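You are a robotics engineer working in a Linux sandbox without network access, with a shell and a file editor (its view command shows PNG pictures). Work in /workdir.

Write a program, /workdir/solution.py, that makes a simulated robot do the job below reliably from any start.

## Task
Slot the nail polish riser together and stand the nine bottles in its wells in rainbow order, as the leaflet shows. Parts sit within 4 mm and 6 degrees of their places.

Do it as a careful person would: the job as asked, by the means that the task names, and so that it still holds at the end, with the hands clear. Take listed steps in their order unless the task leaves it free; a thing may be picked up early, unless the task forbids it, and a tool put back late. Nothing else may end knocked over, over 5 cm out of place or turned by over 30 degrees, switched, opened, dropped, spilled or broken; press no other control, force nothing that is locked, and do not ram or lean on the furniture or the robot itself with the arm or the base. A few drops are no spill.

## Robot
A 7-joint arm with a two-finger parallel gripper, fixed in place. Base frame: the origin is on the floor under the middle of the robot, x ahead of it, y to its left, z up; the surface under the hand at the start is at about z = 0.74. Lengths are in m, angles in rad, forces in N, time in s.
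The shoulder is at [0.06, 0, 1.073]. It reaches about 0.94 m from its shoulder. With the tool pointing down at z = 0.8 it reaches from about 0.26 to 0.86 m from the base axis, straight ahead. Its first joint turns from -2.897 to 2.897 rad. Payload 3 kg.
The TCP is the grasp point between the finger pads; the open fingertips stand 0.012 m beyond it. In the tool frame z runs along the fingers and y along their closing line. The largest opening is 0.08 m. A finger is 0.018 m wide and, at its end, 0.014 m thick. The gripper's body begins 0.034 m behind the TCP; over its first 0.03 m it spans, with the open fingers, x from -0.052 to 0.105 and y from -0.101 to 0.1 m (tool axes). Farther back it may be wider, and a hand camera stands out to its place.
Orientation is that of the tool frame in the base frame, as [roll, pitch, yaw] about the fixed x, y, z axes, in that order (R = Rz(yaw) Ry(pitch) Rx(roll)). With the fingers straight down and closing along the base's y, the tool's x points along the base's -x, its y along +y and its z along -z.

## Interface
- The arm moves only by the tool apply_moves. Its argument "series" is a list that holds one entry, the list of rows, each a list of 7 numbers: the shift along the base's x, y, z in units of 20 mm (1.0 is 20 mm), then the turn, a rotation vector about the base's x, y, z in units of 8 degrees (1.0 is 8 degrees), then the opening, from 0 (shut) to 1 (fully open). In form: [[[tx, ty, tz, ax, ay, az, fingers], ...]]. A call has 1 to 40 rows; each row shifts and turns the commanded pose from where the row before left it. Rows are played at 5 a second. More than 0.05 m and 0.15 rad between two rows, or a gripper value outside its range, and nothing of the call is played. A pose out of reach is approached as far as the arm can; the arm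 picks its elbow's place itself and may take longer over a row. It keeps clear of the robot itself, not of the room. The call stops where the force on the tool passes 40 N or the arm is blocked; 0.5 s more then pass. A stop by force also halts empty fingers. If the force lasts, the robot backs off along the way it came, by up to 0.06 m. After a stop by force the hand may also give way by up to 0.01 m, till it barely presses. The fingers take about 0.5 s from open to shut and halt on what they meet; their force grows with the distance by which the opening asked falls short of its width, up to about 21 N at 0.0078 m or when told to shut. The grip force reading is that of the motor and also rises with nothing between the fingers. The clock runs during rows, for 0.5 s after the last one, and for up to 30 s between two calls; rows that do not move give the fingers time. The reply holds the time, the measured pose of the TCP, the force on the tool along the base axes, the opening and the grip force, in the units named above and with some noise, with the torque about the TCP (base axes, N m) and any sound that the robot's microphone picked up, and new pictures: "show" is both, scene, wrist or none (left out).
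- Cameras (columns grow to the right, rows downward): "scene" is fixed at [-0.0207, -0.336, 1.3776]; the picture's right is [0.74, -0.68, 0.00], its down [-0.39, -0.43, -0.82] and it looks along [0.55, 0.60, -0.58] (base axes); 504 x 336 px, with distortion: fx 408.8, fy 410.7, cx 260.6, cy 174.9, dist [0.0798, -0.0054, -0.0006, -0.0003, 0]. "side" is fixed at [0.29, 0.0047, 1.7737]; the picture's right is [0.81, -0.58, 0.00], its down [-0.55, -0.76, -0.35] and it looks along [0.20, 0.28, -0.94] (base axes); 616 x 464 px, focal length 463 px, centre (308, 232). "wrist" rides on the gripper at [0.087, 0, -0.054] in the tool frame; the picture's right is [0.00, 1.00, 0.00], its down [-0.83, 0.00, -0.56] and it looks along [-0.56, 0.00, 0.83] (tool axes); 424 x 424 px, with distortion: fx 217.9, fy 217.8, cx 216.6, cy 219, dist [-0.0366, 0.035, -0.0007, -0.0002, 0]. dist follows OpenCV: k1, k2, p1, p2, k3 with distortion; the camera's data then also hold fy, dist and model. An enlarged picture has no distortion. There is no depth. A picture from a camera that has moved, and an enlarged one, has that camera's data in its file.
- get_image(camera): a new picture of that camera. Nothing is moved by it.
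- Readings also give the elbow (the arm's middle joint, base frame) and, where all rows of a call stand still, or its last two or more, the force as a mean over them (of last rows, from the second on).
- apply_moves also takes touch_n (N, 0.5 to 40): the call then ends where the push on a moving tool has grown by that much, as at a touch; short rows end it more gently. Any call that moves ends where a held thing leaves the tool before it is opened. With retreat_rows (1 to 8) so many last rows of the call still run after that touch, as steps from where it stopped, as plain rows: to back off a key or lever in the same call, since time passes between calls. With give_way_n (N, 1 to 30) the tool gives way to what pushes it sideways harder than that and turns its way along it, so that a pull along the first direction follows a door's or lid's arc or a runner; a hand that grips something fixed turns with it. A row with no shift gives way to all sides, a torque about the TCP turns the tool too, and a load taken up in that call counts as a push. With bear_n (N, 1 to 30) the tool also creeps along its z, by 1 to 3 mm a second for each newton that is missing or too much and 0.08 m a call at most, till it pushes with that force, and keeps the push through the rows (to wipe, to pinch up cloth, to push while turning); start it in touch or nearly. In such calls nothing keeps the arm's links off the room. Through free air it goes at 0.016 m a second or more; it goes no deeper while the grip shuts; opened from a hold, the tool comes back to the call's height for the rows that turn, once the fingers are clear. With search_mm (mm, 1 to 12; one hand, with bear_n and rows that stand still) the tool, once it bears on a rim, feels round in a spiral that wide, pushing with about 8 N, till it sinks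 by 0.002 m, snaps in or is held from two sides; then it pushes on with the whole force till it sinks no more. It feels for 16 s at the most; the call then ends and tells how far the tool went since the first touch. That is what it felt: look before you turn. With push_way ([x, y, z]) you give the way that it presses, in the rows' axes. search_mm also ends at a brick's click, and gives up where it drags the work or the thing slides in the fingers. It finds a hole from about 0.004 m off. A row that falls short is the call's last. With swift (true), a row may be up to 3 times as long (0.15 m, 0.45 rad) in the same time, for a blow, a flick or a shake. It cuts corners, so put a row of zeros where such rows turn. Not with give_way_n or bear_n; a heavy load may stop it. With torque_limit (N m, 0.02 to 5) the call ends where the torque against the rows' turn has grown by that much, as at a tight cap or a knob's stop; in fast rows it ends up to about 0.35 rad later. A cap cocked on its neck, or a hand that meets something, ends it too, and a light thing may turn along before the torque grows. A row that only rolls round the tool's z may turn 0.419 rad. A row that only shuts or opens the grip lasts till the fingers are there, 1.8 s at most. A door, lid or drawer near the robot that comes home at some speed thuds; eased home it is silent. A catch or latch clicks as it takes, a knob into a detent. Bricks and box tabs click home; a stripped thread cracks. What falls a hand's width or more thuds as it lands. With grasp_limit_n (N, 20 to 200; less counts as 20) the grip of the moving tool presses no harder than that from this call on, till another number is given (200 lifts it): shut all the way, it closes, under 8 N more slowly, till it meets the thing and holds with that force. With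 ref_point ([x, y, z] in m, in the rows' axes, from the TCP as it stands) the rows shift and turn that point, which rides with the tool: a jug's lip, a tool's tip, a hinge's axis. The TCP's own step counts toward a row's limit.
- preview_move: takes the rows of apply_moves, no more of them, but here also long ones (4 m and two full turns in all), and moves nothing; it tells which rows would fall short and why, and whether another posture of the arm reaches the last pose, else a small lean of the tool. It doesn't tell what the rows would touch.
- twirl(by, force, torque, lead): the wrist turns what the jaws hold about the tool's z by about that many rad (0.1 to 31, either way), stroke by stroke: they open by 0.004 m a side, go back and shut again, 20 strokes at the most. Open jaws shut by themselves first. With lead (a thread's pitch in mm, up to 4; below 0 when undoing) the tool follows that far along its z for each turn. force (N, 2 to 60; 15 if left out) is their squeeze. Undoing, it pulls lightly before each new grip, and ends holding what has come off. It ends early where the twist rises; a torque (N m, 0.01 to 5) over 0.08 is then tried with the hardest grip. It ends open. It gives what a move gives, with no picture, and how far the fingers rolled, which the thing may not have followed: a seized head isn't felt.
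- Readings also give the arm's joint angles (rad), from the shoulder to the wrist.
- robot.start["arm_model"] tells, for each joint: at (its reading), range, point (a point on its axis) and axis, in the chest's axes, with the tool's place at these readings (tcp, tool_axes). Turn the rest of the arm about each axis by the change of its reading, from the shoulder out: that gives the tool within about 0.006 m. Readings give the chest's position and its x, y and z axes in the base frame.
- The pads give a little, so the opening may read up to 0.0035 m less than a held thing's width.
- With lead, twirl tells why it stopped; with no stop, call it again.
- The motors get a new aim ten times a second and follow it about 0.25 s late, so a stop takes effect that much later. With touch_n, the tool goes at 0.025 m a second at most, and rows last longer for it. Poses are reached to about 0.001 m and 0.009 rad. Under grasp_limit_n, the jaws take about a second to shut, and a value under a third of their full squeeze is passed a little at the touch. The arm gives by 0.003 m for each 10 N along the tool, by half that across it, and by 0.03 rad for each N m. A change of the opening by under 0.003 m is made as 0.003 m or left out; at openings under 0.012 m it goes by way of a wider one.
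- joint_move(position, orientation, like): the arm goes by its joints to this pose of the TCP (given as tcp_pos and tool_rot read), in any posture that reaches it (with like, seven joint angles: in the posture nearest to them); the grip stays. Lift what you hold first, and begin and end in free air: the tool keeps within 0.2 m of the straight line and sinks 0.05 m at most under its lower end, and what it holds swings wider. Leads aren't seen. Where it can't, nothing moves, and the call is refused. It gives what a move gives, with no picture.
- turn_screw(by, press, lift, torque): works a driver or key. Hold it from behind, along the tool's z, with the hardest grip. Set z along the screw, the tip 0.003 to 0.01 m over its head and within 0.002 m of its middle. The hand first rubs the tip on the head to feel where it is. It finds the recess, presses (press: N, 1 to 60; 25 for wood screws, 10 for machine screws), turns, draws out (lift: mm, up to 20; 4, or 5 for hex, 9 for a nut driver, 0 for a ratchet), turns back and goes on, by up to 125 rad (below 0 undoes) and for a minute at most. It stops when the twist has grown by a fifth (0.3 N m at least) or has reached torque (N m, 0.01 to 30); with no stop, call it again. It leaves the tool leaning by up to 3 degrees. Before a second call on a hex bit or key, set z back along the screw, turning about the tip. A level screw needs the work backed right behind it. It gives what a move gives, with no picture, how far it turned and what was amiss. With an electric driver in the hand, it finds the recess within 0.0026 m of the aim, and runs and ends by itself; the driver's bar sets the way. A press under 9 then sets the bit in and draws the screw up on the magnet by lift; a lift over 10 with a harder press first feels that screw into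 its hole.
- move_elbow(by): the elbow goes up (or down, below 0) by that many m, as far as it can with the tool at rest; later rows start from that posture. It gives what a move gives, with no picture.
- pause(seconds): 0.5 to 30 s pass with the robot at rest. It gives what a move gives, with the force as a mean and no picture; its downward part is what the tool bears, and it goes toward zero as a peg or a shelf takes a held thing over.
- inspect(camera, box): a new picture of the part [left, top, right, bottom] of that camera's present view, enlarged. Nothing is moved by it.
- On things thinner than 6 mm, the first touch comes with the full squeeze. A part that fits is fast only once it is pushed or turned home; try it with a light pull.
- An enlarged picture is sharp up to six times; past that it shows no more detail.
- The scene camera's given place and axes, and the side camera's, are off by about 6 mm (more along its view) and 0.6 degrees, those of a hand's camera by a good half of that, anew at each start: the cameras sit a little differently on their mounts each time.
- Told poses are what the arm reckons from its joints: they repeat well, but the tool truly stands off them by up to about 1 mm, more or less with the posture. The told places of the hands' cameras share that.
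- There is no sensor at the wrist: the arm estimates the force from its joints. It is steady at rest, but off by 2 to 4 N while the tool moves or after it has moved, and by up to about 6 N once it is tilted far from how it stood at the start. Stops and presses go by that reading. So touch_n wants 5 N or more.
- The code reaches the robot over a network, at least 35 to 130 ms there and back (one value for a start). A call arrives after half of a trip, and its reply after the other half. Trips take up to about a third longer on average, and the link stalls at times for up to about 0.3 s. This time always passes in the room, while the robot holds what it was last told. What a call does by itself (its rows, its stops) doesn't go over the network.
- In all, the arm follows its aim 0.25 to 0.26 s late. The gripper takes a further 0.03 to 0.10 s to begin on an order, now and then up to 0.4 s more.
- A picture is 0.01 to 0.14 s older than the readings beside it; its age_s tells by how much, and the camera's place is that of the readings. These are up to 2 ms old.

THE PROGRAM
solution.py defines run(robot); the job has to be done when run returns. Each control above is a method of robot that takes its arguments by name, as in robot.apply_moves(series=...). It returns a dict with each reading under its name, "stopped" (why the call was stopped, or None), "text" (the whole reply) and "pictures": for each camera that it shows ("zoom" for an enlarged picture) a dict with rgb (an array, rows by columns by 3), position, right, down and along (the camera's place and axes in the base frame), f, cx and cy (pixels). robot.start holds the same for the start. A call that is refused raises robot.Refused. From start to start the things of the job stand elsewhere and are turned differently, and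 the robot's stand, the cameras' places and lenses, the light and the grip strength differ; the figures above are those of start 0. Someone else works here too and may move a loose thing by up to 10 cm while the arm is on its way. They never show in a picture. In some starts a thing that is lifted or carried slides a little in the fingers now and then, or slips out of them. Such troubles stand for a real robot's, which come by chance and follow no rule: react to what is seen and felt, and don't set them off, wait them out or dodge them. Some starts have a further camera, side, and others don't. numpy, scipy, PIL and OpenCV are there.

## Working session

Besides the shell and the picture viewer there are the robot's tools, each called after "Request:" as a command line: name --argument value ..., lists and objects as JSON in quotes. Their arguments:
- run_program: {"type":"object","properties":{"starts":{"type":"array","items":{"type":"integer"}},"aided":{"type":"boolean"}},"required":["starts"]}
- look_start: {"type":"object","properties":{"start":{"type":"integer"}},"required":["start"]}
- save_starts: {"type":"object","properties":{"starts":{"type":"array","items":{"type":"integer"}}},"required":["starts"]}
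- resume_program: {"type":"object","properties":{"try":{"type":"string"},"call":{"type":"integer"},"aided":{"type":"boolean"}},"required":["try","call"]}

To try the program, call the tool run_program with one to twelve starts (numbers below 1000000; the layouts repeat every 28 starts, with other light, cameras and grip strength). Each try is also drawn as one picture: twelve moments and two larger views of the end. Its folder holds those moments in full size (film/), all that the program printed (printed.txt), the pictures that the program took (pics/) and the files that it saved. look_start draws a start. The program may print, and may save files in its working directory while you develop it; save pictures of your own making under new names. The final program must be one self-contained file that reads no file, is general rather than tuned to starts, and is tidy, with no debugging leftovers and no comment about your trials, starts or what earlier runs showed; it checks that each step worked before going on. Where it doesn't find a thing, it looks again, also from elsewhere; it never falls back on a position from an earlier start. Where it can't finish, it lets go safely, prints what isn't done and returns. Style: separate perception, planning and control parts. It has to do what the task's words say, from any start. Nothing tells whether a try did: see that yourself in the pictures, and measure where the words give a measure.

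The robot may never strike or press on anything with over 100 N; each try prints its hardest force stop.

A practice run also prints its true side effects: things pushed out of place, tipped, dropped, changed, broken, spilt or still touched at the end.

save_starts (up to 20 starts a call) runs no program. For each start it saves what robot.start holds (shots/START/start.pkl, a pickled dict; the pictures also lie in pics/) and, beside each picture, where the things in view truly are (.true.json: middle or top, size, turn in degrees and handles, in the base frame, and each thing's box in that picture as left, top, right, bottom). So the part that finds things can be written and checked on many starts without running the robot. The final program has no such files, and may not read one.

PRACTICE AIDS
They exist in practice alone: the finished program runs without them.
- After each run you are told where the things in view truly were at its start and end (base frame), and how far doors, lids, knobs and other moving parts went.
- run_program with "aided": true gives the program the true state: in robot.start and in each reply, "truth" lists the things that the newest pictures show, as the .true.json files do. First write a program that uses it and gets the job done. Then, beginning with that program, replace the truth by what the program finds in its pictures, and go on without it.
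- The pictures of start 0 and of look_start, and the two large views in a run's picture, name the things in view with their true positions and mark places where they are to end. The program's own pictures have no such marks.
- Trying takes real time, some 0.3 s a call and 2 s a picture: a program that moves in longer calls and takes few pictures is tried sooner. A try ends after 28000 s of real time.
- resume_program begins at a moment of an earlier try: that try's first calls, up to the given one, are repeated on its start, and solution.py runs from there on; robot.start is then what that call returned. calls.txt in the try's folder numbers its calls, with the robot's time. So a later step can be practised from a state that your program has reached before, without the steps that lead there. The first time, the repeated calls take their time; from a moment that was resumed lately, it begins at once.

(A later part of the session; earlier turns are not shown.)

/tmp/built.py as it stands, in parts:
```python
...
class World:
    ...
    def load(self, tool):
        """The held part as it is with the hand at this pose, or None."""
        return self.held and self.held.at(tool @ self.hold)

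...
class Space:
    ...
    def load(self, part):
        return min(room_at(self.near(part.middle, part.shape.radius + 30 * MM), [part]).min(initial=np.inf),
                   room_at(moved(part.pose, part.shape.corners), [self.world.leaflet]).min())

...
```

Request:
run_program --starts '[144,124,125,126,127,128,129,130,131,132,133,134]'

```text
start 144: the program ran to its end; ended at 634 s after 290 calls; force stops 0; side effects: none; picture: runs/025_start144/film.png
truly, at the start (base frame, m): riser base middle [0.577, 0.29, 0.756], turned -90.0 degrees; stepped side panel middle [0.567, -0.071, 0.803], turned -90.0 degrees; stepped side panel middle [0.567, -0.119, 0.803], turned -90.0 degrees; riser shelf middle [0.388, 0.511, 0.748], turned 72.0 degrees; riser shelf middle [0.585, 0.638, 0.756], turned -88.0 degrees; riser shelf middle [0.715, 0.579, 0.756], turned -117.0 degrees; polish bottle middle [0.372, 0.155, 0.779], turned -145.0 degrees; polish bottle middle [0.633, -0.023, 0.787], turned 22.0 degrees; polish bottle middle [0.421, 0.135, 0.755], turned -89.0 degrees; polish bottle middle [0.567, -0.006, 0.787], turned -90.0 degrees; polish bottle middle [0.465, 0.053, 0.779], turned -103.0 degrees; polish bottle middle [0.567, 0.081, 0.787], turned -95.0 degrees; polish bottle middle [0.373, 0.08, 0.779], turned 135.0 degrees; polish bottle middle [0.505, -0.006, 0.787], turned -90.0 degrees; polish bottle middle [0.624, 0.11, 0.787], turned -115.0 degrees
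truly, at the end (base frame, m): riser base middle [0.577, 0.29, 0.756], turned -90.0 degrees; stepped side panel middle [0.577, 0.395, 0.804], turned -90.0 degrees; stepped side panel middle [0.577, 0.185, 0.804], turned -90.0 degrees; riser shelf middle [0.528, 0.29, 0.786], turned 90.0 degrees; riser shelf middle [0.578, 0.29, 0.816], turned -90.0 degrees; riser shelf middle [0.627, 0.29, 0.846], turned -90.0 degrees; polish bottle middle [0.627, 0.351, 0.883], turned 116.0 degrees; polish bottle middle [0.628, 0.29, 0.883], turned -36.0 degrees; polish bottle middle [0.626, 0.231, 0.883], turned -131.0 degrees; polish bottle middle [0.578, 0.35, 0.853], turned -165.0 degrees; polish bottle middle [0.578, 0.29, 0.853], turned 143.0 degrees; polish bottle middle [0.578, 0.23, 0.853], turned -117.0 degrees; polish bottle middle [0.528, 0.35, 0.823], turned -86.0 degrees; polish bottle middle [0.529, 0.29, 0.823], turned -104.0 degrees; polish bottle middle [0.528, 0.23, 0.823], turned 176.0 degrees; beige felt board middle [0.66, 0.29, 0.744], turned -90.0 degrees
The riser is built and the nine bottles stand in rainbow order.

start 124: the program ran to its end; ended at 568 s after 279 calls; force stops 0; side effects: none; picture: runs/025_start124/film.png
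truly, at the start (base frame, m): riser base middle [0.309, 0.578, 0.756], turned -45.0 degrees; stepped side panel middle [0.557, 0.315, 0.803], turned -45.0 degrees; stepped side panel middle [0.591, 0.281, 0.803], turned -45.0 degrees; riser shelf middle [0.008, 0.661, 0.752], turned 159.0 degrees; riser shelf middle [0.119, 0.783, 0.756], turned -45.0 degrees; riser shelf middle [0.173, 0.838, 0.756], turned -45.0 degrees; polish bottle middle [0.467, 0.405, 0.787], turned -45.0 degrees; polish bottle middle [0.555, 0.405, 0.787], turned -45.0 degrees; polish bottle middle [0.38, 0.405, 0.787], turned -45.0 degrees; polish bottle middle [0.505, 0.352, 0.787], turned -85.0 degrees; polish bottle middle [0.499, 0.474, 0.787], turned 115.0 degrees; polish bottle middle [0.275, 0.294, 0.779], turned -121.0 degrees; polish bottle middle [0.441, 0.453, 0.787], turned 29.0 degrees; polish bottle middle [0.402, 0.362, 0.787], turned -53.0 degrees; polish bottle middle [0.247, 0.35, 0.779], turned 127.0 degrees
truly, at the end (base frame, m): riser base middle [0.308, 0.577, 0.756], turned -45.0 degrees; stepped side panel middle [0.234, 0.652, 0.804], turned -45.0 degrees; stepped side panel middle [0.382, 0.503, 0.804], turned -45.0 degrees; riser shelf middle [0.273, 0.543, 0.786], turned 135.0 degrees; riser shelf middle [0.307, 0.577, 0.816], turned -45.0 degrees; riser shelf middle [0.343, 0.613, 0.846], turned 135.0 degrees; polish bottle middle [0.301, 0.655, 0.883], turned 103.0 degrees; polish bottle middle [0.343, 0.613, 0.883], turned -127.0 degrees; polish bottle middle [0.384, 0.57, 0.883], turned -138.0 degrees; polish bottle middle [0.265, 0.621, 0.853], turned -121.0 degrees; polish bottle middle [0.307, 0.577, 0.853], turned 26.0 degrees; polish bottle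 middle [0.349, 0.534, 0.853], turned 27.0 degrees; polish bottle middle [0.23, 0.585, 0.823], turned -47.0 degrees; polish bottle middle [0.273, 0.543, 0.823], turned -51.0 degrees; polish bottle middle [0.314, 0.5, 0.823], turned 117.0 degrees; beige felt board middle [0.368, 0.636, 0.744], turned -45.0 degrees
The riser is built and the nine bottles stand in rainbow order.

start 125: the program ran to its end; ended at 577 s after 291 calls; force stops 0; side effects: none; picture: runs/025_start125/film.png
truly, at the start (base frame, m): riser base middle [0.351, 0.64, 0.756], turned 136.0 degrees; stepped side panel middle [0.557, 0.315, 0.803], turned -45.0 degrees; stepped side panel middle [0.591, 0.281, 0.803], turned -45.0 degrees; riser shelf middle [0.209, 0.596, 0.756], turned -42.0 degrees; riser shelf middle [0.019, 0.614, 0.748], turned 123.0 degrees; riser shelf middle [0.173, 0.838, 0.756], turned -45.0 degrees; polish bottle middle [0.34, 0.465, 0.787], turned 87.0 degrees; polish bottle middle [0.328, 0.375, 0.779], turned 117.0 degrees; polish bottle middle [0.38, 0.405, 0.787], turned -45.0 degrees; polish bottle middle [0.46, 0.405, 0.787], turned 44.0 degrees; polish bottle middle [0.412, 0.45, 0.787], turned -96.0 degrees; polish bottle middle [0.548, 0.429, 0.787], turned 143.0 degrees; polish bottle middle [0.416, 0.359, 0.787], turned -131.0 degrees; polish bottle middle [0.519, 0.348, 0.787], turned -1.0 degrees; polish bottle middle [0.34, 0.262, 0.779], turned -10.0 degrees; panel holder middle [0.581, 0.305, 0.756], turned -45.0 degrees
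truly, at the end (base frame, m): riser base middle [0.351, 0.64, 0.756], turned 136.0 degrees; stepped side panel middle [0.276, 0.713, 0.804], turned -44.0 degrees; stepped side panel middle [0.428, 0.568, 0.804], turned -44.0 degrees; riser shelf middle [0.352, 0.641, 0.816], turned -44.0 degrees; riser shelf middle [0.317, 0.605, 0.786], turned 136.0 degrees; riser shelf middle [0.386, 0.677, 0.846], turned -44.0 degrees; polish bottle middle [0.342, 0.719, 0.883], turned -178.0 degrees; polish bottle middle [0.385, 0.677, 0.883], turned 55.0 degrees; polish bottle middle [0.428, 0.636, 0.883], turned -138.0 degrees; polish bottle middle [0.309, 0.683, 0.853], turned 34.0 degrees; polish bottle middle [0.351, 0.642, 0.853], turned -113.0 degrees; polish bottle middle [0.395, 0.6, 0.853], turned 135.0 degrees; polish bottle middle [0.274, 0.646, 0.823], turned -170.0 degrees; polish bottle middle [0.317, 0.606, 0.823], turned 12.0 degrees; polish bottle middle [0.36, 0.563, 0.823], turned -152.0 degrees; beige felt board middle [0.368, 0.636, 0.744], turned -45.0 degrees
The riser is built and the nine bottles stand in rainbow order.

start 126: the program ran to its end; ended at 540 s after 268 calls; force stops 0; side effects: none; picture: runs/025_start126/film.png
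truly, at the start (base frame, m): riser base middle [0.586, 0.259, 0.756], turned 169.0 degrees; stepped side panel middle [0.567, -0.071, 0.803], turned -90.0 degrees; stepped side panel middle [0.567, -0.119, 0.803], turned -90.0 degrees; riser shelf middle [0.511, 0.57, 0.756], turned -90.0 degrees; riser shelf middle [0.588, 0.57, 0.756], turned -90.0 degrees; riser shelf middle [0.665, 0.57, 0.756], turned -90.0 degrees; polish bottle middle [0.519, -0.008, 0.787], turned 28.0 degrees; polish bottle middle [0.629, -0.006, 0.787], turned -90.0 degrees; polish bottle middle [0.505, 0.118, 0.787], turned -90.0 degrees; polish bottle middle [0.567, -0.006, 0.787], turned -90.0 degrees; polish bottle middle [0.405, 0.052, 0.781], turned 77.0 degrees; polish bottle middle [0.443, 0.053, 0.778], turned 162.0 degrees; polish bottle middle [0.567, 0.118, 0.787], turned -90.0 degrees; polish bottle middle [0.379, 0.177, 0.779], turned -172.0 degrees; polish bottle middle [0.629, 0.056, 0.787], turned -90.0 degrees
truly, at the end (base frame, m): riser base middle [0.586, 0.259, 0.756], turned 169.0 degrees; stepped side panel middle [0.689, 0.238, 0.804], turned -11.0 degrees; stepped side panel middle [0.483, 0.279, 0.804], turned -11.0 degrees; riser shelf middle [0.596, 0.307, 0.846], turned 169.0 degrees; riser shelf middle [0.587, 0.258, 0.816], turned 169.0 degrees; riser shelf middle [0.577, 0.209, 0.786], turned -11.0 degrees; polish bottle middle [0.538, 0.318, 0.883], turned 19.0 degrees; polish bottle middle [0.597, 0.306, 0.883], turned -40.0 degrees; polish bottle middle [0.656, 0.294, 0.883], turned -113.0 degrees; polish bottle middle [0.528, 0.269, 0.853], turned -55.0 degrees; polish bottle middle [0.587, 0.257, 0.853], turned -16.0 degrees; polish bottle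 middle [0.645, 0.245, 0.853], turned 68.0 degrees; polish bottle middle [0.518, 0.22, 0.823], turned -68.0 degrees; polish bottle middle [0.577, 0.21, 0.823], turned 48.0 degrees; polish bottle middle [0.636, 0.197, 0.823], turned -32.0 degrees; beige felt board middle [0.66, 0.29, 0.744], turned -90.0 degrees
Setback: teal lies a little differently
The riser is built and the nine bottles stand in rainbow order.

start 127: the program ran to its end; ended at 585 s after 286 calls; force stops 0; side effects: none; picture: runs/025_start127/film.png
truly, at the start (base frame, m): riser base middle [0.542, 0.278, 0.756], turned -9.0 degrees; stepped side panel middle [0.567, -0.071, 0.803], turned -90.0 degrees; stepped side panel middle [0.567, -0.119, 0.803], turned -90.0 degrees; riser shelf middle [0.425, 0.534, 0.753], turned 29.0 degrees; riser shelf middle [0.588, 0.57, 0.756], turned -90.0 degrees; riser shelf middle [0.665, 0.57, 0.756], turned -90.0 degrees; polish bottle middle [0.509, 0.128, 0.787], turned 160.0 degrees; polish bottle middle [0.614, -0.022, 0.787], turned -17.0 degrees; polish bottle middle [0.519, 0.028, 0.787], turned 98.0 degrees; polish bottle middle [0.57, 0.047, 0.787], turned 93.0 degrees; polish bottle middle [0.629, 0.118, 0.787], turned -90.0 degrees; polish bottle middle [0.378, 0.111, 0.779], turned 65.0 degrees; polish bottle middle [0.567, 0.118, 0.787], turned -90.0 degrees; polish bottle middle [0.393, 0.021, 0.779], turned -48.0 degrees; polish bottle middle [0.628, 0.043, 0.787], turned 4.0 degrees; panel holder middle [0.577, -0.095, 0.756], turned -90.0 degrees
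truly, at the end (base frame, m): riser base middle [0.542, 0.278, 0.756], turned -9.0 degrees; stepped side panel middle [0.646, 0.26, 0.804], turned -9.0 degrees; stepped side panel middle [0.439, 0.295, 0.804], turned -9.0 degrees; riser shelf middle [0.543, 0.278, 0.816], turned 170.0 degrees; riser shelf middle [0.551, 0.327, 0.846], turned -9.0 degrees; riser shelf middle [0.534, 0.229, 0.786], turned 170.0 degrees; polish bottle middle [0.492, 0.337, 0.883], turned 137.0 degrees; polish bottle middle [0.551, 0.327, 0.883], turned -53.0 degrees; polish bottle middle [0.611, 0.317, 0.883], turned 86.0 degrees; polish bottle middle [0.483, 0.288, 0.853], turned 124.0 degrees; polish bottle middle [0.543, 0.278, 0.853], turned -51.0 degrees; polish bottle middle [0.601, 0.266, 0.853], turned 2.0 degrees; polish bottle middle [0.476, 0.239, 0.823], turned -66.0 degrees; polish bottle middle [0.535, 0.228, 0.823], turned -134.0 degrees; polish bottle middle [0.594, 0.219, 0.823], turned 66.0 degrees; beige felt board middle [0.66, 0.29, 0.744], turned -90.0 degrees
Setback: stopped in row 7: the held thing left the tool; the commanded pose is now the measured one
Setback: stopped in row 3: the held thing left the tool; the commanded pose is now the measured one
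The riser is built and the nine bottles stand in rainbow order.

start 128: the program ran to its end; ended at 570 s after 288 calls; force stops 0; side effects: none; picture: runs/025_start128/film.png
truly, at the start (base frame, m): riser base middle [0.541, 0.255, 0.756], turned -6.0 degrees; stepped side panel middle [0.567, -0.121, 0.803], turned -90.0 degrees; stepped side panel middle [0.567, -0.169, 0.803], turned -90.0 degrees; riser shelf middle [0.442, 0.59, 0.753], turned 117.0 degrees; riser shelf middle [0.588, 0.52, 0.756], turned -90.0 degrees; riser shelf middle [0.665, 0.52, 0.756], turned -90.0 degrees; polish bottle middle [0.399, 0.092, 0.779], turned 160.0 degrees; polish bottle middle [0.502, 0.053, 0.787], turned -1.0 degrees; polish bottle middle [0.619, 0.016, 0.787], turned 113.0 degrees; polish bottle middle [0.535, -0.068, 0.787], turned 161.0 degrees; polish bottle middle [0.629, 0.068, 0.787], turned -90.0 degrees; polish bottle middle [0.361, 0.028, 0.779], turned 79.0 degrees; polish bottle middle [0.431, 0.03, 0.779], turned -10.0 degrees; polish bottle middle [0.619, -0.072, 0.787], turned 101.0 degrees; polish bottle middle [0.567, 0.07, 0.787], turned 44.0 degrees
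truly, at the end (base frame, m): riser base middle [0.541, 0.255, 0.756], turned -6.0 degrees; stepped side panel middle [0.646, 0.243, 0.804], turned -6.0 degrees; stepped side panel middle [0.437, 0.266, 0.804], turned -6.0 degrees; riser shelf middle [0.536, 0.204, 0.786], turned -6.0 degrees; riser shelf middle [0.542, 0.254, 0.816], turned 174.0 degrees; riser shelf middle [0.547, 0.304, 0.846], turned 174.0 degrees; polish bottle middle [0.488, 0.311, 0.883], turned 140.0 degrees; polish bottle middle [0.548, 0.304, 0.883], turned -18.0 degrees; polish bottle middle [0.608, 0.298, 0.883], turned 75.0 degrees; polish bottle middle [0.483, 0.261, 0.853], turned -138.0 degrees; polish bottle middle [0.542, 0.255, 0.853], turned -43.0 degrees; polish bottle middle [0.601, 0.248, 0.853], turned 24.0 degrees; polish bottle middle [0.476, 0.212, 0.823], turned -141.0 degrees; polish bottle middle [0.536, 0.205, 0.823], turned 175.0 degrees; polish bottle middle [0.595, 0.199, 0.823], turned 119.0 degrees; beige felt board middle [0.66, 0.24, 0.744], turned -90.0 degrees
Setback: stopped in row 3: the held thing left the tool; the commanded pose is now the measured one
Setback: stopped in row 3: the held thing left the tool; the commanded pose is now the measured one
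The riser is built and the nine bottles stand in rainbow order.

start 129: the program ran to its end; ended at 603 s after 304 calls; force stops 0; side effects: none; picture: runs/025_start129/film.png
truly, at the start (base frame, m): riser base middle [0.584, -0.376, 0.756], turned 133.0 degrees; stepped side panel middle [0.245, -0.557, 0.803], turned -135.0 degrees; stepped side panel middle [0.211, -0.591, 0.803], turned -135.0 degrees; riser shelf middle [0.562, -0.008, 0.748], turned -151.0 degrees; riser shelf middle [0.713, -0.119, 0.756], turned -135.0 degrees; riser shelf middle [0.815, -0.173, 0.756], turned 31.0 degrees; polish bottle middle [0.294, -0.501, 0.787], turned -154.0 degrees; polish bottle middle [0.41, -0.47, 0.787], turned -125.0 degrees; polish bottle middle [0.307, -0.407, 0.787], turned -13.0 degrees; polish bottle middle [0.21, -0.284, 0.779], turned -142.0 degrees; polish bottle middle [0.301, -0.281, 0.779], turned -134.0 degrees; polish bottle middle [0.234, -0.348, 0.779], turned 64.0 degrees; polish bottle middle [0.394, -0.325, 0.787], turned 124.0 degrees; polish bottle middle [0.207, -0.404, 0.755], turned -135.0 degrees; polish bottle middle [0.378, -0.511, 0.787], turned -135.0 degrees; panel holder middle [0.235, -0.581, 0.756], turned -135.0 degrees
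truly, at the end (base frame, m): riser base middle [0.584, -0.376, 0.756], turned 133.0 degrees; stepped side panel middle [0.512, -0.3, 0.804], turned -47.0 degrees; stepped side panel middle [0.656, -0.453, 0.804], turned -47.0 degrees; riser shelf middle [0.62, -0.343, 0.846], turned 133.0 degrees; riser shelf middle [0.548, -0.411, 0.786], turned 133.0 degrees; riser shelf middle [0.584, -0.377, 0.816], turned -47.0 degrees; polish bottle middle [0.578, -0.3, 0.883], turned -141.0 degrees; polish bottle middle [0.62, -0.344, 0.883], turned -77.0 degrees; polish bottle middle [0.661, -0.387, 0.883], turned -35.0 degrees; polish bottle middle [0.542, -0.334, 0.853], turned 120.0 degrees; polish bottle middle [0.583, -0.378, 0.853], turned 132.0 degrees; polish bottle middle [0.624, -0.421, 0.853], turned 29.0 degrees; polish bottle middle [0.508, -0.367, 0.823], turned 162.0 degrees; polish bottle middle [0.547, -0.41, 0.823], turned -155.0 degrees; polish bottle middle [0.589, -0.454, 0.823], turned -23.0 degrees; beige felt board middle [0.566, -0.368, 0.744], turned -135.0 degrees
Setback: stopped in row 3: the held thing left the tool; the commanded pose is now the measured one
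Setback: the hand fell short
Setback: the hand fell short
Setback: the hand fell short
Setback: the hand fell short
Setback: the hand fell short
Setback: the hand fell short
Setback: the hand fell short
Setback: the hand fell short
Setback: the hand fell short
Setback: the hand fell short
Setback: the hand fell short
The riser is built and the nine bottles stand in rainbow order.

start 130: the program ran to its end; ended at 512 s after 280 calls; force stops 0; side effects: none; picture: runs/025_start130/film.png
truly, at the start (base frame, m): riser base middle [0.585, -0.108, 0.756], turned 98.0 degrees; stepped side panel middle [0.351, -0.451, 0.803], turned -135.0 degrees; stepped side panel middle [0.317, -0.485, 0.803], turned -135.0 degrees; riser shelf middle [0.76, 0.137, 0.754], turned 1.0 degrees; riser shelf middle [0.873, 0.014, 0.756], turned -142.0 degrees; riser shelf middle [0.933, -0.045, 0.756], turned -138.0 degrees; polish bottle middle [0.372, -0.2, 0.779], turned 124.0 degrees; polish bottle middle [0.441, -0.449, 0.787], turned -135.0 degrees; polish bottle middle [0.4, -0.408, 0.787], turned 152.0 degrees; polish bottle middle [0.403, -0.241, 0.779], turned -138.0 degrees; polish bottle middle [0.506, -0.336, 0.787], turned -149.0 degrees; polish bottle middle [0.308, -0.244, 0.779], turned 66.0 degrees; polish bottle middle [0.472, -0.305, 0.787], turned 48.0 degrees; polish bottle middle [0.393, -0.332, 0.787], turned -89.0 degrees; polish bottle middle [0.458, -0.37, 0.787], turned 58.0 degrees; panel holder middle [0.341, -0.475, 0.756], turned -135.0 degrees
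truly, at the end (base frame, m): riser base middle [0.585, -0.108, 0.756], turned 98.0 degrees; stepped side panel middle [0.6, -0.212, 0.804], turned -82.0 degrees; stepped side panel middle [0.571, -0.004, 0.804], turned -82.0 degrees; riser shelf middle [0.537, -0.115, 0.786], turned 98.0 degrees; riser shelf middle [0.586, -0.108, 0.816], turned 98.0 degrees; riser shelf middle [0.636, -0.101, 0.846], turned -82.0 degrees; polish bottle middle [0.628, -0.042, 0.883], turned 69.0 degrees; polish bottle middle [0.636, -0.101, 0.883], turned -172.0 degrees; polish bottle middle [0.644, -0.161, 0.883], turned 115.0 degrees; polish bottle middle [0.578, -0.049, 0.853], turned -145.0 degrees; polish bottle middle [0.586, -0.108, 0.853], turned -138.0 degrees; polish bottle middle [0.594, -0.168, 0.853], turned -24.0 degrees; polish bottle middle [0.529, -0.056, 0.823], turned 29.0 degrees; polish bottle middle [0.537, -0.115, 0.823], turned -56.0 degrees; polish bottle middle [0.544, -0.174, 0.823], turned -30.0 degrees; beige felt board middle [0.672, -0.262, 0.744], turned -135.0 degrees
The riser is built and the nine bottles stand in rainbow order.

start 131: the program ran to its end; ended at 527 s after 260 calls; force stops 0; side effects: none; picture: runs/025_start131/film.png
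truly, at the start (base frame, m): riser base middle [0.554, 0.305, 0.756], turned 24.0 degrees; stepped side panel middle [0.617, -0.071, 0.803], turned -90.0 degrees; stepped side panel middle [0.617, -0.119, 0.803], turned -90.0 degrees; riser shelf middle [0.502, 0.575, 0.753], turned -71.0 degrees; riser shelf middle [0.638, 0.57, 0.756], turned -90.0 degrees; riser shelf middle [0.715, 0.57, 0.756], turned -90.0 degrees; polish bottle middle [0.623, 0.07, 0.787], turned 174.0 degrees; polish bottle middle [0.46, 0.092, 0.779], turned -70.0 degrees; polish bottle middle [0.555, 0.118, 0.787], turned -90.0 degrees; polish bottle middle [0.549, -0.019, 0.787], turned -42.0 degrees; polish bottle middle [0.546, 0.04, 0.787], turned -10.0 degrees; polish bottle middle [0.673, 0.002, 0.787], turned -71.0 degrees; polish bottle middle [0.623, 0.141, 0.787], turned -65.0 degrees; polish bottle middle [0.385, 0.096, 0.779], turned 51.0 degrees; polish bottle middle [0.679, 0.056, 0.787], turned -90.0 degrees
truly, at the end (base frame, m): riser base middle [0.554, 0.305, 0.756], turned 24.0 degrees; stepped side panel middle [0.65, 0.348, 0.804], turned 24.0 degrees; stepped side panel middle [0.458, 0.262, 0.804], turned 24.0 degrees; riser shelf middle [0.575, 0.26, 0.786], turned -156.0 degrees; riser shelf middle [0.555, 0.305, 0.816], turned -156.0 degrees; riser shelf middle [0.534, 0.351, 0.846], turned 24.0 degrees; polish bottle middle [0.479, 0.328, 0.883], turned -167.0 degrees; polish bottle middle [0.534, 0.352, 0.883], turned -57.0 degrees; polish bottle middle [0.589, 0.375, 0.883], turned -77.0 degrees; polish bottle middle [0.5, 0.282, 0.853], turned 30.0 degrees; polish bottle middle [0.554, 0.306, 0.853], turned 99.0 degrees; polish bottle middle [0.61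, 0.33, 0.853], turned -2.0 degrees; polish bottle middle [0.519, 0.236, 0.823], turned -10.0 degrees; polish bottle middle [0.575, 0.26, 0.823], turned -44.0 degrees; polish bottle middle [0.631, 0.284, 0.823], turned -116.0 degrees; beige felt board middle [0.71, 0.29, 0.744], turned -90.0 degrees
The riser is built and the nine bottles stand in rainbow order.

start 132: the program ran to its end; ended at 537 s after 287 calls; force stops 0; side effects: none; picture: runs/025_start132/film.png
truly, at the start (base frame, m): riser base middle [0.303, 0.658, 0.756], turned -153.0 degrees; stepped side panel middle [0.522, 0.351, 0.803], turned -45.0 degrees; stepped side panel middle [0.556, 0.317, 0.803], turned -45.0 degrees; riser shelf middle [0.029, 0.764, 0.756], turned -45.0 degrees; riser shelf middle [-0.032, 0.591, 0.748], turned 105.0 degrees; riser shelf middle [0.195, 0.837, 0.756], turned -154.0 degrees; polish bottle middle [0.419, 0.371, 0.787], turned -152.0 degrees; polish bottle middle [0.52, 0.441, 0.787], turned -45.0 degrees; polish bottle middle [0.248, 0.326, 0.779], turned 163.0 degrees; polish bottle middle [0.476, 0.397, 0.787], turned -45.0 degrees; polish bottle middle [0.37, 0.488, 0.787], turned 48.0 degrees; polish bottle middle [0.329, 0.354, 0.779], turned 163.0 degrees; polish bottle middle [0.394, 0.441, 0.787], turned 112.0 degrees; polish bottle middle [0.247, 0.411, 0.779], turned -141.0 degrees; polish bottle middle [0.476, 0.485, 0.787], turned -45.0 degrees; panel holder middle [0.546, 0.341, 0.756], turned -45.0 degrees
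truly, at the end (base frame, m): riser base middle [0.303, 0.658, 0.756], turned -154.0 degrees; stepped side panel middle [0.21, 0.612, 0.804], turned 26.0 degrees; stepped side panel middle [0.398, 0.705, 0.804], turned 26.0 degrees; riser shelf middle [0.326, 0.614, 0.786], turned -154.0 degrees; riser shelf middle [0.304, 0.659, 0.816], turned 26.0 degrees; riser shelf middle [0.282, 0.704, 0.846], turned -154.0 degrees; polish bottle middle [0.229, 0.677, 0.883], turned -166.0 degrees; polish bottle middle [0.282, 0.703, 0.883], turned 0.0 degrees; polish bottle middle [0.336, 0.73, 0.883], turned 107.0 degrees; polish bottle middle [0.251, 0.632, 0.853], turned -13.0 degrees; polish bottle middle [0.305, 0.659, 0.853], turned 81.0 degrees; polish bottle middle [0.359, 0.685, 0.853], turned -142.0 degrees; polish bottle middle [0.273, 0.588, 0.823], turned 134.0 degrees; polish bottle middle [0.327, 0.615, 0.823], turned -98.0 degrees; polish bottle middle [0.38, 0.641, 0.823], turned -4.0 degrees; beige felt board middle [0.332, 0.672, 0.744], turned -45.0 degrees
Setback: stopped in row 11: the force on the tool changed by as much as was asked; the commanded pose now lies on the row's line, as far along as the tool got
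Setback: shelf 3 is no longer where it was
The riser is built and the nine bottles stand in rainbow order.

start 133: the program ran to its end; ended at 546 s after 291 calls; force stops 0; side effects: none; picture: runs/025_start133/film.png
truly, at the start (base frame, m): riser base middle [0.677, 0.271, 0.756], turned -164.0 degrees; stepped side panel middle [0.567, -0.071, 0.803], turned -90.0 degrees; stepped side panel middle [0.567, -0.119, 0.803], turned -90.0 degrees; riser shelf middle [0.418, 0.494, 0.753], turned 147.0 degrees; riser shelf middle [0.588, 0.57, 0.756], turned -90.0 degrees; riser shelf middle [0.693, 0.54, 0.756], turned 81.0 degrees; polish bottle middle [0.634, 0.045, 0.787], turned 62.0 degrees; polish bottle middle [0.552, -0.007, 0.787], turned 12.0 degrees; polish bottle middle [0.495, 0.074, 0.787], turned 110.0 degrees; polish bottle middle [0.573, 0.045, 0.787], turned 45.0 degrees; polish bottle middle [0.588, 0.111, 0.787], turned -124.0 degrees; polish bottle middle [0.382, 0.166, 0.779], turned -117.0 degrees; polish bottle middle [0.387, 0.086, 0.779], turned 140.0 degrees; polish bottle middle [0.505, -0.006, 0.787], turned -90.0 degrees; polish bottle middle [0.438, 0.02, 0.779], turned -120.0 degrees; beige felt board middle [0.66, 0.29, 0.744], turned -90.0 degrees
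truly, at the end (base frame, m): riser base middle [0.678, 0.271, 0.756], turned -164.0 degrees; stepped side panel middle [0.577, 0.242, 0.804], turned 16.0 degrees; stepped side panel middle [0.779, 0.299, 0.804], turned 16.0 degrees; riser shelf middle [0.692, 0.222, 0.786], turned 16.0 degrees; riser shelf middle [0.679, 0.27, 0.816], turned -164.0 degrees; riser shelf middle [0.665, 0.319, 0.846], turned -164.0 degrees; polish bottle middle [0.608, 0.302, 0.883], turned 59.0 degrees; polish bottle middle [0.666, 0.318, 0.883], turned -30.0 degrees; polish bottle middle [0.724, 0.335, 0.883], turned 117.0 degrees; polish bottle middle [0.622, 0.254, 0.853], turned 117.0 degrees; polish bottle middle [0.679, 0.27, 0.853], turned -29.0 degrees; polish bottle middle [0.737, 0.286, 0.853], turned -171.0 degrees; polish bottle middle [0.635, 0.207, 0.823], turned 22.0 degrees; polish bottle middle [0.692, 0.222, 0.823], turned 17.0 degrees; polish bottle middle [0.751, 0.238, 0.823], turned -168.0 degrees; beige felt board middle [0.66, 0.29, 0.744], turned -90.0 degrees
The riser is built and the nine bottles stand in rainbow order.

start 134: the program ran to its end; ended at 620 s after 281 calls; force stops 0; side effects: none; picture: runs/025_start134/film.png
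truly, at the start (base frame, m): riser base middle [0.577, 0.19, 0.756], turned -90.0 degrees; stepped side panel middle [0.567, -0.171, 0.803], turned -90.0 degrees; stepped side panel middle [0.567, -0.219, 0.803], turned -90.0 degrees; riser shelf middle [0.423, 0.388, 0.753], turned -163.0 degrees; riser shelf middle [0.588, 0.47, 0.756], turned -90.0 degrees; riser shelf middle [0.665, 0.47, 0.756], turned -90.0 degrees; polish bottle middle [0.352, 0.037, 0.779], turned 115.0 degrees; polish bottle middle [0.61, -0.03, 0.787], turned -50.0 degrees; polish bottle middle [0.441, 0.08, 0.779], turned -126.0 degrees; polish bottle middle [0.567, -0.106, 0.787], turned -90.0 degrees; polish bottle middle [0.618, 0.026, 0.787], turned 25.0 degrees; polish bottle middle [0.531, -0.043, 0.787], turned 155.0 degrees; polish bottle middle [0.428, 0.01, 0.755], turned -87.0 degrees; polish bottle middle [0.505, -0.106, 0.787], turned -90.0 degrees; polish bottle middle [0.388, -0.088, 0.779], turned 157.0 degrees; panel holder middle [0.577, -0.195, 0.756], turned -90.0 degrees
truly, at the end (base frame, m): riser base middle [0.577, 0.19, 0.756], turned -90.0 degrees; stepped side panel middle [0.578, 0.295, 0.804], turned -90.0 degrees; stepped side panel middle [0.578, 0.085, 0.804], turned -90.0 degrees; riser shelf middle [0.528, 0.19, 0.786], turned 90.0 degrees; riser shelf middle [0.628, 0.189, 0.846], turned -90.0 degrees; riser shelf middle [0.578, 0.19, 0.816], turned -90.0 degrees; polish bottle middle [0.629, 0.248, 0.883], turned 19.0 degrees; polish bottle middle [0.629, 0.19, 0.883], turned -154.0 degrees; polish bottle middle [0.628, 0.129, 0.883], turned 163.0 degrees; polish bottle middle [0.579, 0.249, 0.853], turned -154.0 degrees; polish bottle middle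 [0.579, 0.189, 0.853], turned -51.0 degrees; polish bottle middle [0.579, 0.13, 0.853], turned 130.0 degrees; polish bottle middle [0.528, 0.249, 0.823], turned 154.0 degrees; polish bottle middle [0.528, 0.189, 0.823], turned -94.0 degrees; polish bottle middle [0.528, 0.13, 0.823], turned 49.0 degrees; beige felt board middle [0.66, 0.19, 0.744], turned -90.0 degrees
The riser is built and the nine bottles stand in rainbow order.
```

View /workdir/runs/025_start129/film.png

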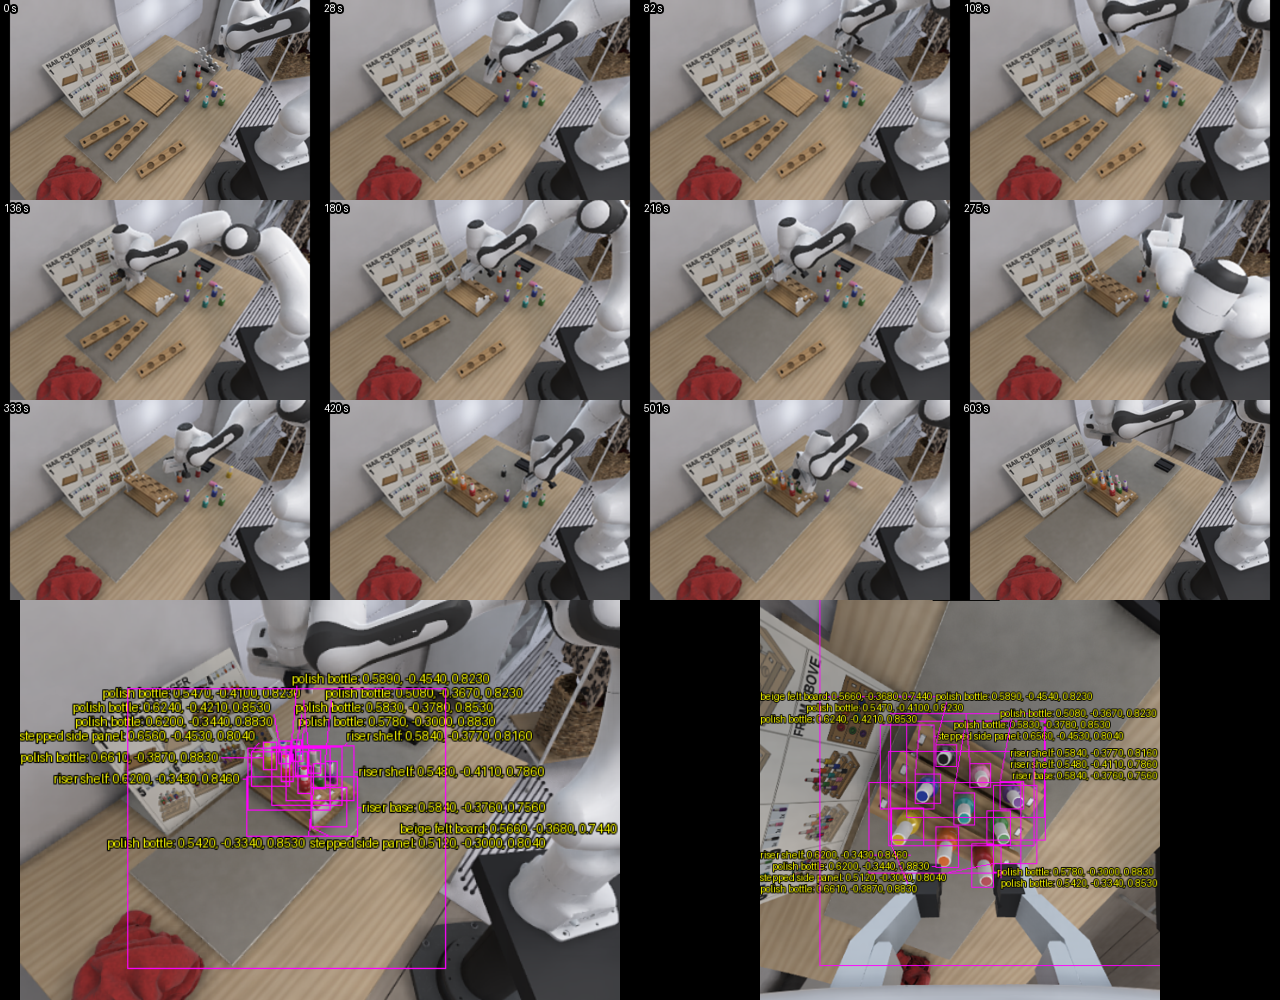

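```bash
cd /workdir; cat /tmp/mc3.txt | cut -c1-160; pgrep -f t63 | wc -l; awk '{printf "%s:%s:%s ", $1,$2,substr($4,1,1)}' runs/025_start129/calls.txt | cut -c1-4500
```

```text
4 158s  shelf 2 3.3(p24) PARK teal 0.9(p0) PARK yellow 4.1(p90)
6 165s  shelf 2 4.8(p-24)
8 180s  PARK pink 2.3(p-10) blue 4.0(p58)
11 35s  shelf 1 6.7(p-32)
12 44s  
13 44s  shelf 1 3.1(p-24)
14 50s  blue 3.4(p50)
17 29s  pink 4.7(p-66)
18 32s  shelf 2 3.9(p-36)
19 47s  shelf 1 4.8(p-24)
20 31s  shelf 3 3.7(p-24)
22 42s  purple 6.1(p-66)
23 37s  shelf 1 4.9(p-36)
24 51s  
26 24s  
27 23s  
9 41s  
10 29s  
3 31s  
4 129s  shelf 2 3.2(p24) PARK teal 0.9(p0) PARK yellow 4.0(p90)
6 53s  shelf 2 6.5(p-36)
8 65s  PARK pink 2.1(p-10) blue 4.5(p66)
11 34s  shelf 1 6.5(p-32)
12 59s  shelf 2 4.7(p-24)
13 45s  shelf 2 3.7(p0) shelf 1 3.9(p-24)
14 40s  
17 29s  pink 3.6(p-66)
18 28s  shelf 2 3.9(p-36)
19 34s  shelf 1 5.0(p-24)
20 20s  shelf 3 3.2(p-24)
22 48s  purple 6.1(p-66)
23 32s  shelf 1 4.5(p-36)
24 39s  
26 34s  shelf 1 3.7(p12)
27 44s  
9 49s  
10 48s  
3 30s  
4 129s  shelf 2 3.4(p24) PARK teal 1.0(p0) PARK yellow 4.1(p90)
6 43s  shelf 2 4.4(p-24)
8 62s  PARK pink 2.1(p-22) blue 4.5(p66)
11 28s  shelf 1 6.6(p-32)
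12 28s  shelf 2 3.3(p-36)
13 21s  shelf 1 3.8(p-36)
14 25s  
17 19s  pink 4.8(p-66)
18 24s  shelf 2 3.9(p-36)
19 29s  shelf 1 5.1(p-24)
20 25s  
22 60s  PARK purple 4.1(p90) purple 3.5(p-66)
23 28s  shelf 1 4.9(p-36)
24 38s  
26 24s  
27 33s  
9 36s  
10 36s  
3 31s  
0
1:6.8:a 2:6.8:i 3:9.7:a 4:9.8:i 5:12.6:a 6:12.7:i 7:21.8:a 8:21.9:i 9:25.9:a 10:26.0:i 11:28.2:a 12:28.3:i 13:32.8:a 14:32.9:i 15:36.5:a 16:36.6:i 17:53.0:a 18:53.1:i 19:57.6:a 20:57.7:i 21:81.9:a 22:82.0:i 23:87.0:a 24:87.0:i 25:88.6:a 26:89.8:a 27:94.1:a 28:94.2:i 29:97.7:a 30:97.8:i 31:99.0:a 32:101.2:a 33:101.3:i 34:102.6:a 35:104.2:a 36:104.3:i 37:108.0:a 38:108.0:i 39:111.1:a 40:111.2:i 41:119.8:a 42:119.9:i 43:124.7:a 44:124.7:i 45:126.3:a 46:127.5:a 47:132.1:a 48:132.2:i 49:135.7:a 50:135.7:i 51:136.9:a 52:139.2:a 53:139.3:i 54:140.8:a 55:142.4:a 56:142.4:i 57:146.0:a 58:146.1:i 59:148.8:a 60:148.8:i 61:157.1:a 62:157.2:i 63:161.9:a 64:161.9:i 65:163.5:a 66:164.7:a 67:169.4:a 68:169.5:i 69:172.8:a 70:172.8:i 71:174.0:a 72:176.7:a 73:176.8:i 74:178.2:a 75:179.8:a 76:179.8:i 77:184.4:a 78:184.5:i 79:187.2:a 80:187.3:i 81:193.8:a 82:193.9:i 83:198.4:a 84:198.5:i 85:200.0:a 86:201.2:a 87:205.1:a 88:205.2:i 89:208.3:a 90:208.4:i 91:209.6:a 92:212.2:a 93:212.2:i 94:214.2:a 95:215.8:a 96:215.9:i 97:219.8:a 98:219.9:i 99:224.5:a 100:224.5:i 101:226.1:a 102:227.2:a 103:229.8:p 104:233.3:a 105:233.4:i 106:237.2:a 107:237.3:i 108:244.3:a 109:244.4:i 110:247.6:a 111:247.7:i 112:252.2:a 113:252.3:i 114:253.9:a 115:255.1:a 116:259.1:a 117:259.2:i 118:262.6:a 119:262.7:i 120:263.9:a 121:266.6:a 122:266.6:i 123:268.2:a 124:269.8:a 125:269.9:i 126:272.7:a 127:274.5:a 128:274.6:i 129:279.8:a 130:279.8:i 131:281.4:a 132:282.6:a 133:286.1:a 134:287.0:a 135:287.8:a 136:290.0:a 137:290.9:a 138:291.7:a 139:293.8:a 140:294.7:a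 141:295.5:a 142:297.8:a 143:301.4:a 144:301.5:i 145:304.5:a 146:304.6:i 147:315.8:a 148:315.8:i 149:319.6:a 150:319.6:i 151:322.1:a 152:323.3:a 153:324.9:a 154:324.9:i 155:328.2:a 156:328.3:i 157:333.1:a 158:333.2:i 159:334.7:a 160:335.9:a 161:339.1:a 162:339.2:i 163:342.9:a 164:342.9:i 165:344.2:a 166:346.4:a 167:346.4:i 168:348.2:a 169:349.8:a 170:349.9:i 171:354.0:a 172:354.1:i 173:358.6:a 174:358.7:i 175:360.2:a 176:361.4:a 177:365.2:a 178:365.3:i 179:369.0:a 180:369.0:i 181:370.3:a 182:372.5:a 183:372.6:i 184:374.1:a 185:375.7:a 186:375.8:i 187:381.2:a 188:381.3:i 189:385.9:a 190:386.0:i 191:387.5:a 192:388.7:a 193:393.6:a 194:393.7:i 195:397.5:a 196:397.6:i 197:398.8:a 198:401.4:a 199:401.5:i 200:402.8:a 201:404.4:a 202:404.4:i 203:415.0:a 204:415.1:i 205:420.3:a 206:420.4:i 207:422.0:a 208:423.2:a 209:427.3:a 210:427.4:i 211:431.1:a 212:431.2:i 213:432.5:a 214:434.7:a 215:434.8:i 216:437.0:a 217:438.6:a 218:438.7:i 219:450.7:a 220:450.8:i 221:455.3:a 222:455.4:i 223:456.6:a 224:458.0:a 225:459.2:a 226:463.8:a 227:463.8:i 228:467.7:a 229:467.8:i 230:469.1:a 231:471.2:a 232:471.3:i 233:473.4:a 234:474.9:a 235:475.0:i 236:481.0:a 237:481.1:i 238:485.6:a 239:485.6:i 240:487.3:a 241:488.5:a 242:493.2:a 243:493.3:i 244:497.5:a 245:497.6:i 246:499.0:a 247:501.3:a 248:501.4:i 249:503.2:a 250:504.8:a 251:504.9:i 252:510.6:a 253:510.6:i 254:515.1:a 255:515.2:i 256:516.7:a 257:517.9:a 258:520.9:a 259:520.9:i 260:524.8:a 261:524.9:i 262:526.4:a 263:528.6:a 264:528.7:i 265:530.2:a 266:531.8:a 267:531.9:i 268:536.7:a 269:536.8:i 270:541.5:a 271:541.5:i 272:543.1:a 273:544.3:a 274:549.3:a 275:549.4:i 276:553.5:a 277:553.6:i 278:555.2:a 279:557.3:a 280:557.4:i 281:558.7:a 282:560.3:a 283:560.4:i 284:565.8:a 285:565.9:i 286:570.3:a 287:570.4:i 288:571.5:a 289:572.9:a 290:574.1:a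 291:581.3:a 292:581.4:i 293:585.1:a 294:585.1:i 295:586.5:a 296:588.7:a 297:588.7:i 298:590.1:a 299:591.7:a 300:591.7:i 301:599.6:a 302:599.6:i 303:602.7:a 304:602.8:i 
```

Request:
save_starts --starts '[129,132]'

```text
shots/129: start.pkl, pics/000_scene.true.json, pics/000_wrist.true.json, pics/000_side.true.json
shots/132: start.pkl, pics/000_scene.true.json, pics/000_wrist.true.json, pics/000_side.true.json
```

```bash
cd /workdir; ls runs/025_start129/film; python - <<'EOF'
import cv2,glob,numpy as np
fs=sorted(glob.glob('runs/025_start129/film/*'))
ims=[cv2.imread(f) for f in fs[5:9]]
print([i.shape for i in ims])
cv2.imwrite('/tmp/v/a.png',np.vstack([np.hstack(ims[:2]),np.hstack(ims[2:])]))
EOF
python - <<'EOF'
import pickle,numpy as np
np.set_printoptions(precision=3,suppress=True)
for s in (0,129):
    st=pickle.load(open(f'/workdir/shots/{s}/start.pkl','rb'))
    print({k:v for k,v in st.items() if k not in('pictures','text','arm_model')})
print(st['arm_model'])
EOF
grep -n "elbow\|joint" dev/*.py src/*.py | head -30
```

```text
00_0s.png
01_28s.png
02_82s.png
03_108s.png
04_136s.png
05_180s.png
06_216s.png
07_275s.png
08_333s.png
09_420s.png
10_501s.png
11_603s.png
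[(400, 640, 3), (400, 640, 3), (400, 640, 3), (400, 640, 3)]
{'stopped': None, 'clock': 0.0, 'tcp_pos': [0.4177, 0.1684, 1.0895], 'tool_rot': [-3.141, -0.002, 3.142], 'wrist_force': [0.0, 0.0, 0.0], 'moment': [0.0, 0.0, 0.0], 'width': 0.0799, 'grasp_force': 0.0, 'joint angles': [0.4, -0.483, 0.037, 2.508, 0.019, 1.119, 0.424], 'elbow': [-0.0089, -0.0259, 1.3912], 'chest position': [-0.0, 0.0002, 1.073], 'chest axes': [[1.0, 0.0, 0.0], [0.0, 1.0, 0.0], [0.0, 0.0, 1.0]]}
{'stopped': None, 'clock': 0.0, 'tcp_pos': [0.2285, -0.3441, 0.9894], 'tool_rot': [-3.141, 0.0, -3.142], 'wrist_force': [0.0, 0.0, 0.0], 'moment': [0.0, 0.0, 0.0], 'width': 0.08, 'grasp_force': 0.0, 'joint angles': [-1.093, -0.387, -0.023, 2.704, -0.012, 0.824, -1.107], 'elbow': [0.0391, 0.0371, 1.3969], 'chest position': [0.0, -0.0001, 1.0729], 'chest axes': [[1.0, 0.0, 0.0], [0.0, 1.0, 0.0], [0.0, 0.0, 1.0]]}
{'at': [-1.09258, -0.38659, -0.02356, 2.70404, -0.01204, 0.8238, -1.10636], 'range': [[-2.86234, 2.86234], [-1.72788, 1.72788], [-2.86234, 2.86234], [0.10472, 3.03687], [-2.86234, 2.86234], [-0.57596, 3.12414], [-3.64774, 2.07694]], 'point': [[0.06, 0.0, 0.0], [0.06, 0.0, 0.0], [0.0052, 0.1058, 0.2927], [0.0386, 0.0371, 0.3238], [0.1891, -0.2654, 0.1235], [0.1891, -0.2654, 0.1235], [0.2286, -0.3441, 0.0165]], 'axis': [[0.0, 0.0, 1.0], [0.8878, 0.4603, 0.0], [-0.1736, 0.3348, 0.9262], [0.8976, 0.4408, 0.0089], [0.3289, -0.6561, -0.6792], [0.894, 0.4482, 0.0], [0.0001, -0.0003, -1.0]], 'slides': [False, False, False, False, False, False, False], 'tcp': [0.2286, -0.3441, -0.0835], 'tool_axes': [[-1.0, -0.0003, -0.0001], [-0.0003, 1.0, -0.0003], [0.0001, -0.0003, -1.0]]}
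dev/collect.py:14:        log.append(dict(name=name,pic=r['pictures']['zoom'],tool=v.tool,width=arm.width,truth=r['truth'],q=arm.joints))
dev/explore_lib.py:11:        s.last=r; s.p=np.array(r['tcp_pos']); s.R=Rot.from_euler('xyz',r['tool_rot']).as_matrix(); s.q=np.array(r['joint angles'])
src/40_reach.py:8:    """The arm's kinematics with the elbow up, to tell which poses it reaches with room to spare."""
src/40_reach.py:21:    def forward(self, joints):
src/40_reach.py:22:        """For each row of joint angles: the tool's pose, and every joint's place and axis."""
src/40_reach.py:23:        chain = np.tile(np.eye(4), (len(joints), 1, 1))
src/40_reach.py:25:        for point, axis, angles in zip(self.points, self.axes, (joints - self.at).T):
src/40_reach.py:28:            step = np.tile(np.eye(4), (len(joints), 1, 1))
src/40_reach.py:35:        """For each pose: the least spare joint travel (below zero if out of reach), and the joints' places."""
src/40_reach.py:38:        joints = np.tile([0, 0.3, 0, 1.9, 0, 1.1, 0.0], (len(poses), 1))
src/40_reach.py:39:        joints[:, 0] = bearings
src/40_reach.py:40:        joints[:, 6] = bearings - np.array([tool_angles(pose)[0] for pose in poses])
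src/40_reach.py:43:            tools, points, axes = self.forward(joints)
src/40_reach.py:50:            joints += np.clip(steps[..., 0], -0.35, 0.35)
src/40_reach.py:51:        spare = np.minimum(joints - self.low, self.high - joints).min(1)
src/45_plan.py:29:    def forearm(self, joints):
src/45_plan.py:30:        along = np.linspace(joints[3], joints[4], 6)
src/45_plan.py:133:    spare, joints = reach.solve([shifted(tool, UP * lift) for lift in (0, HOVER) for _, _, tool in options])
src/45_plan.py:143:        room = min(max(rooms), space.forearm(joints[i]))
src/45_plan.py:356:        spare, joints = self.reach.solve(poses)
src/45_plan.py:357:        for pose, travel, links in zip(poses, spare, joints):
```

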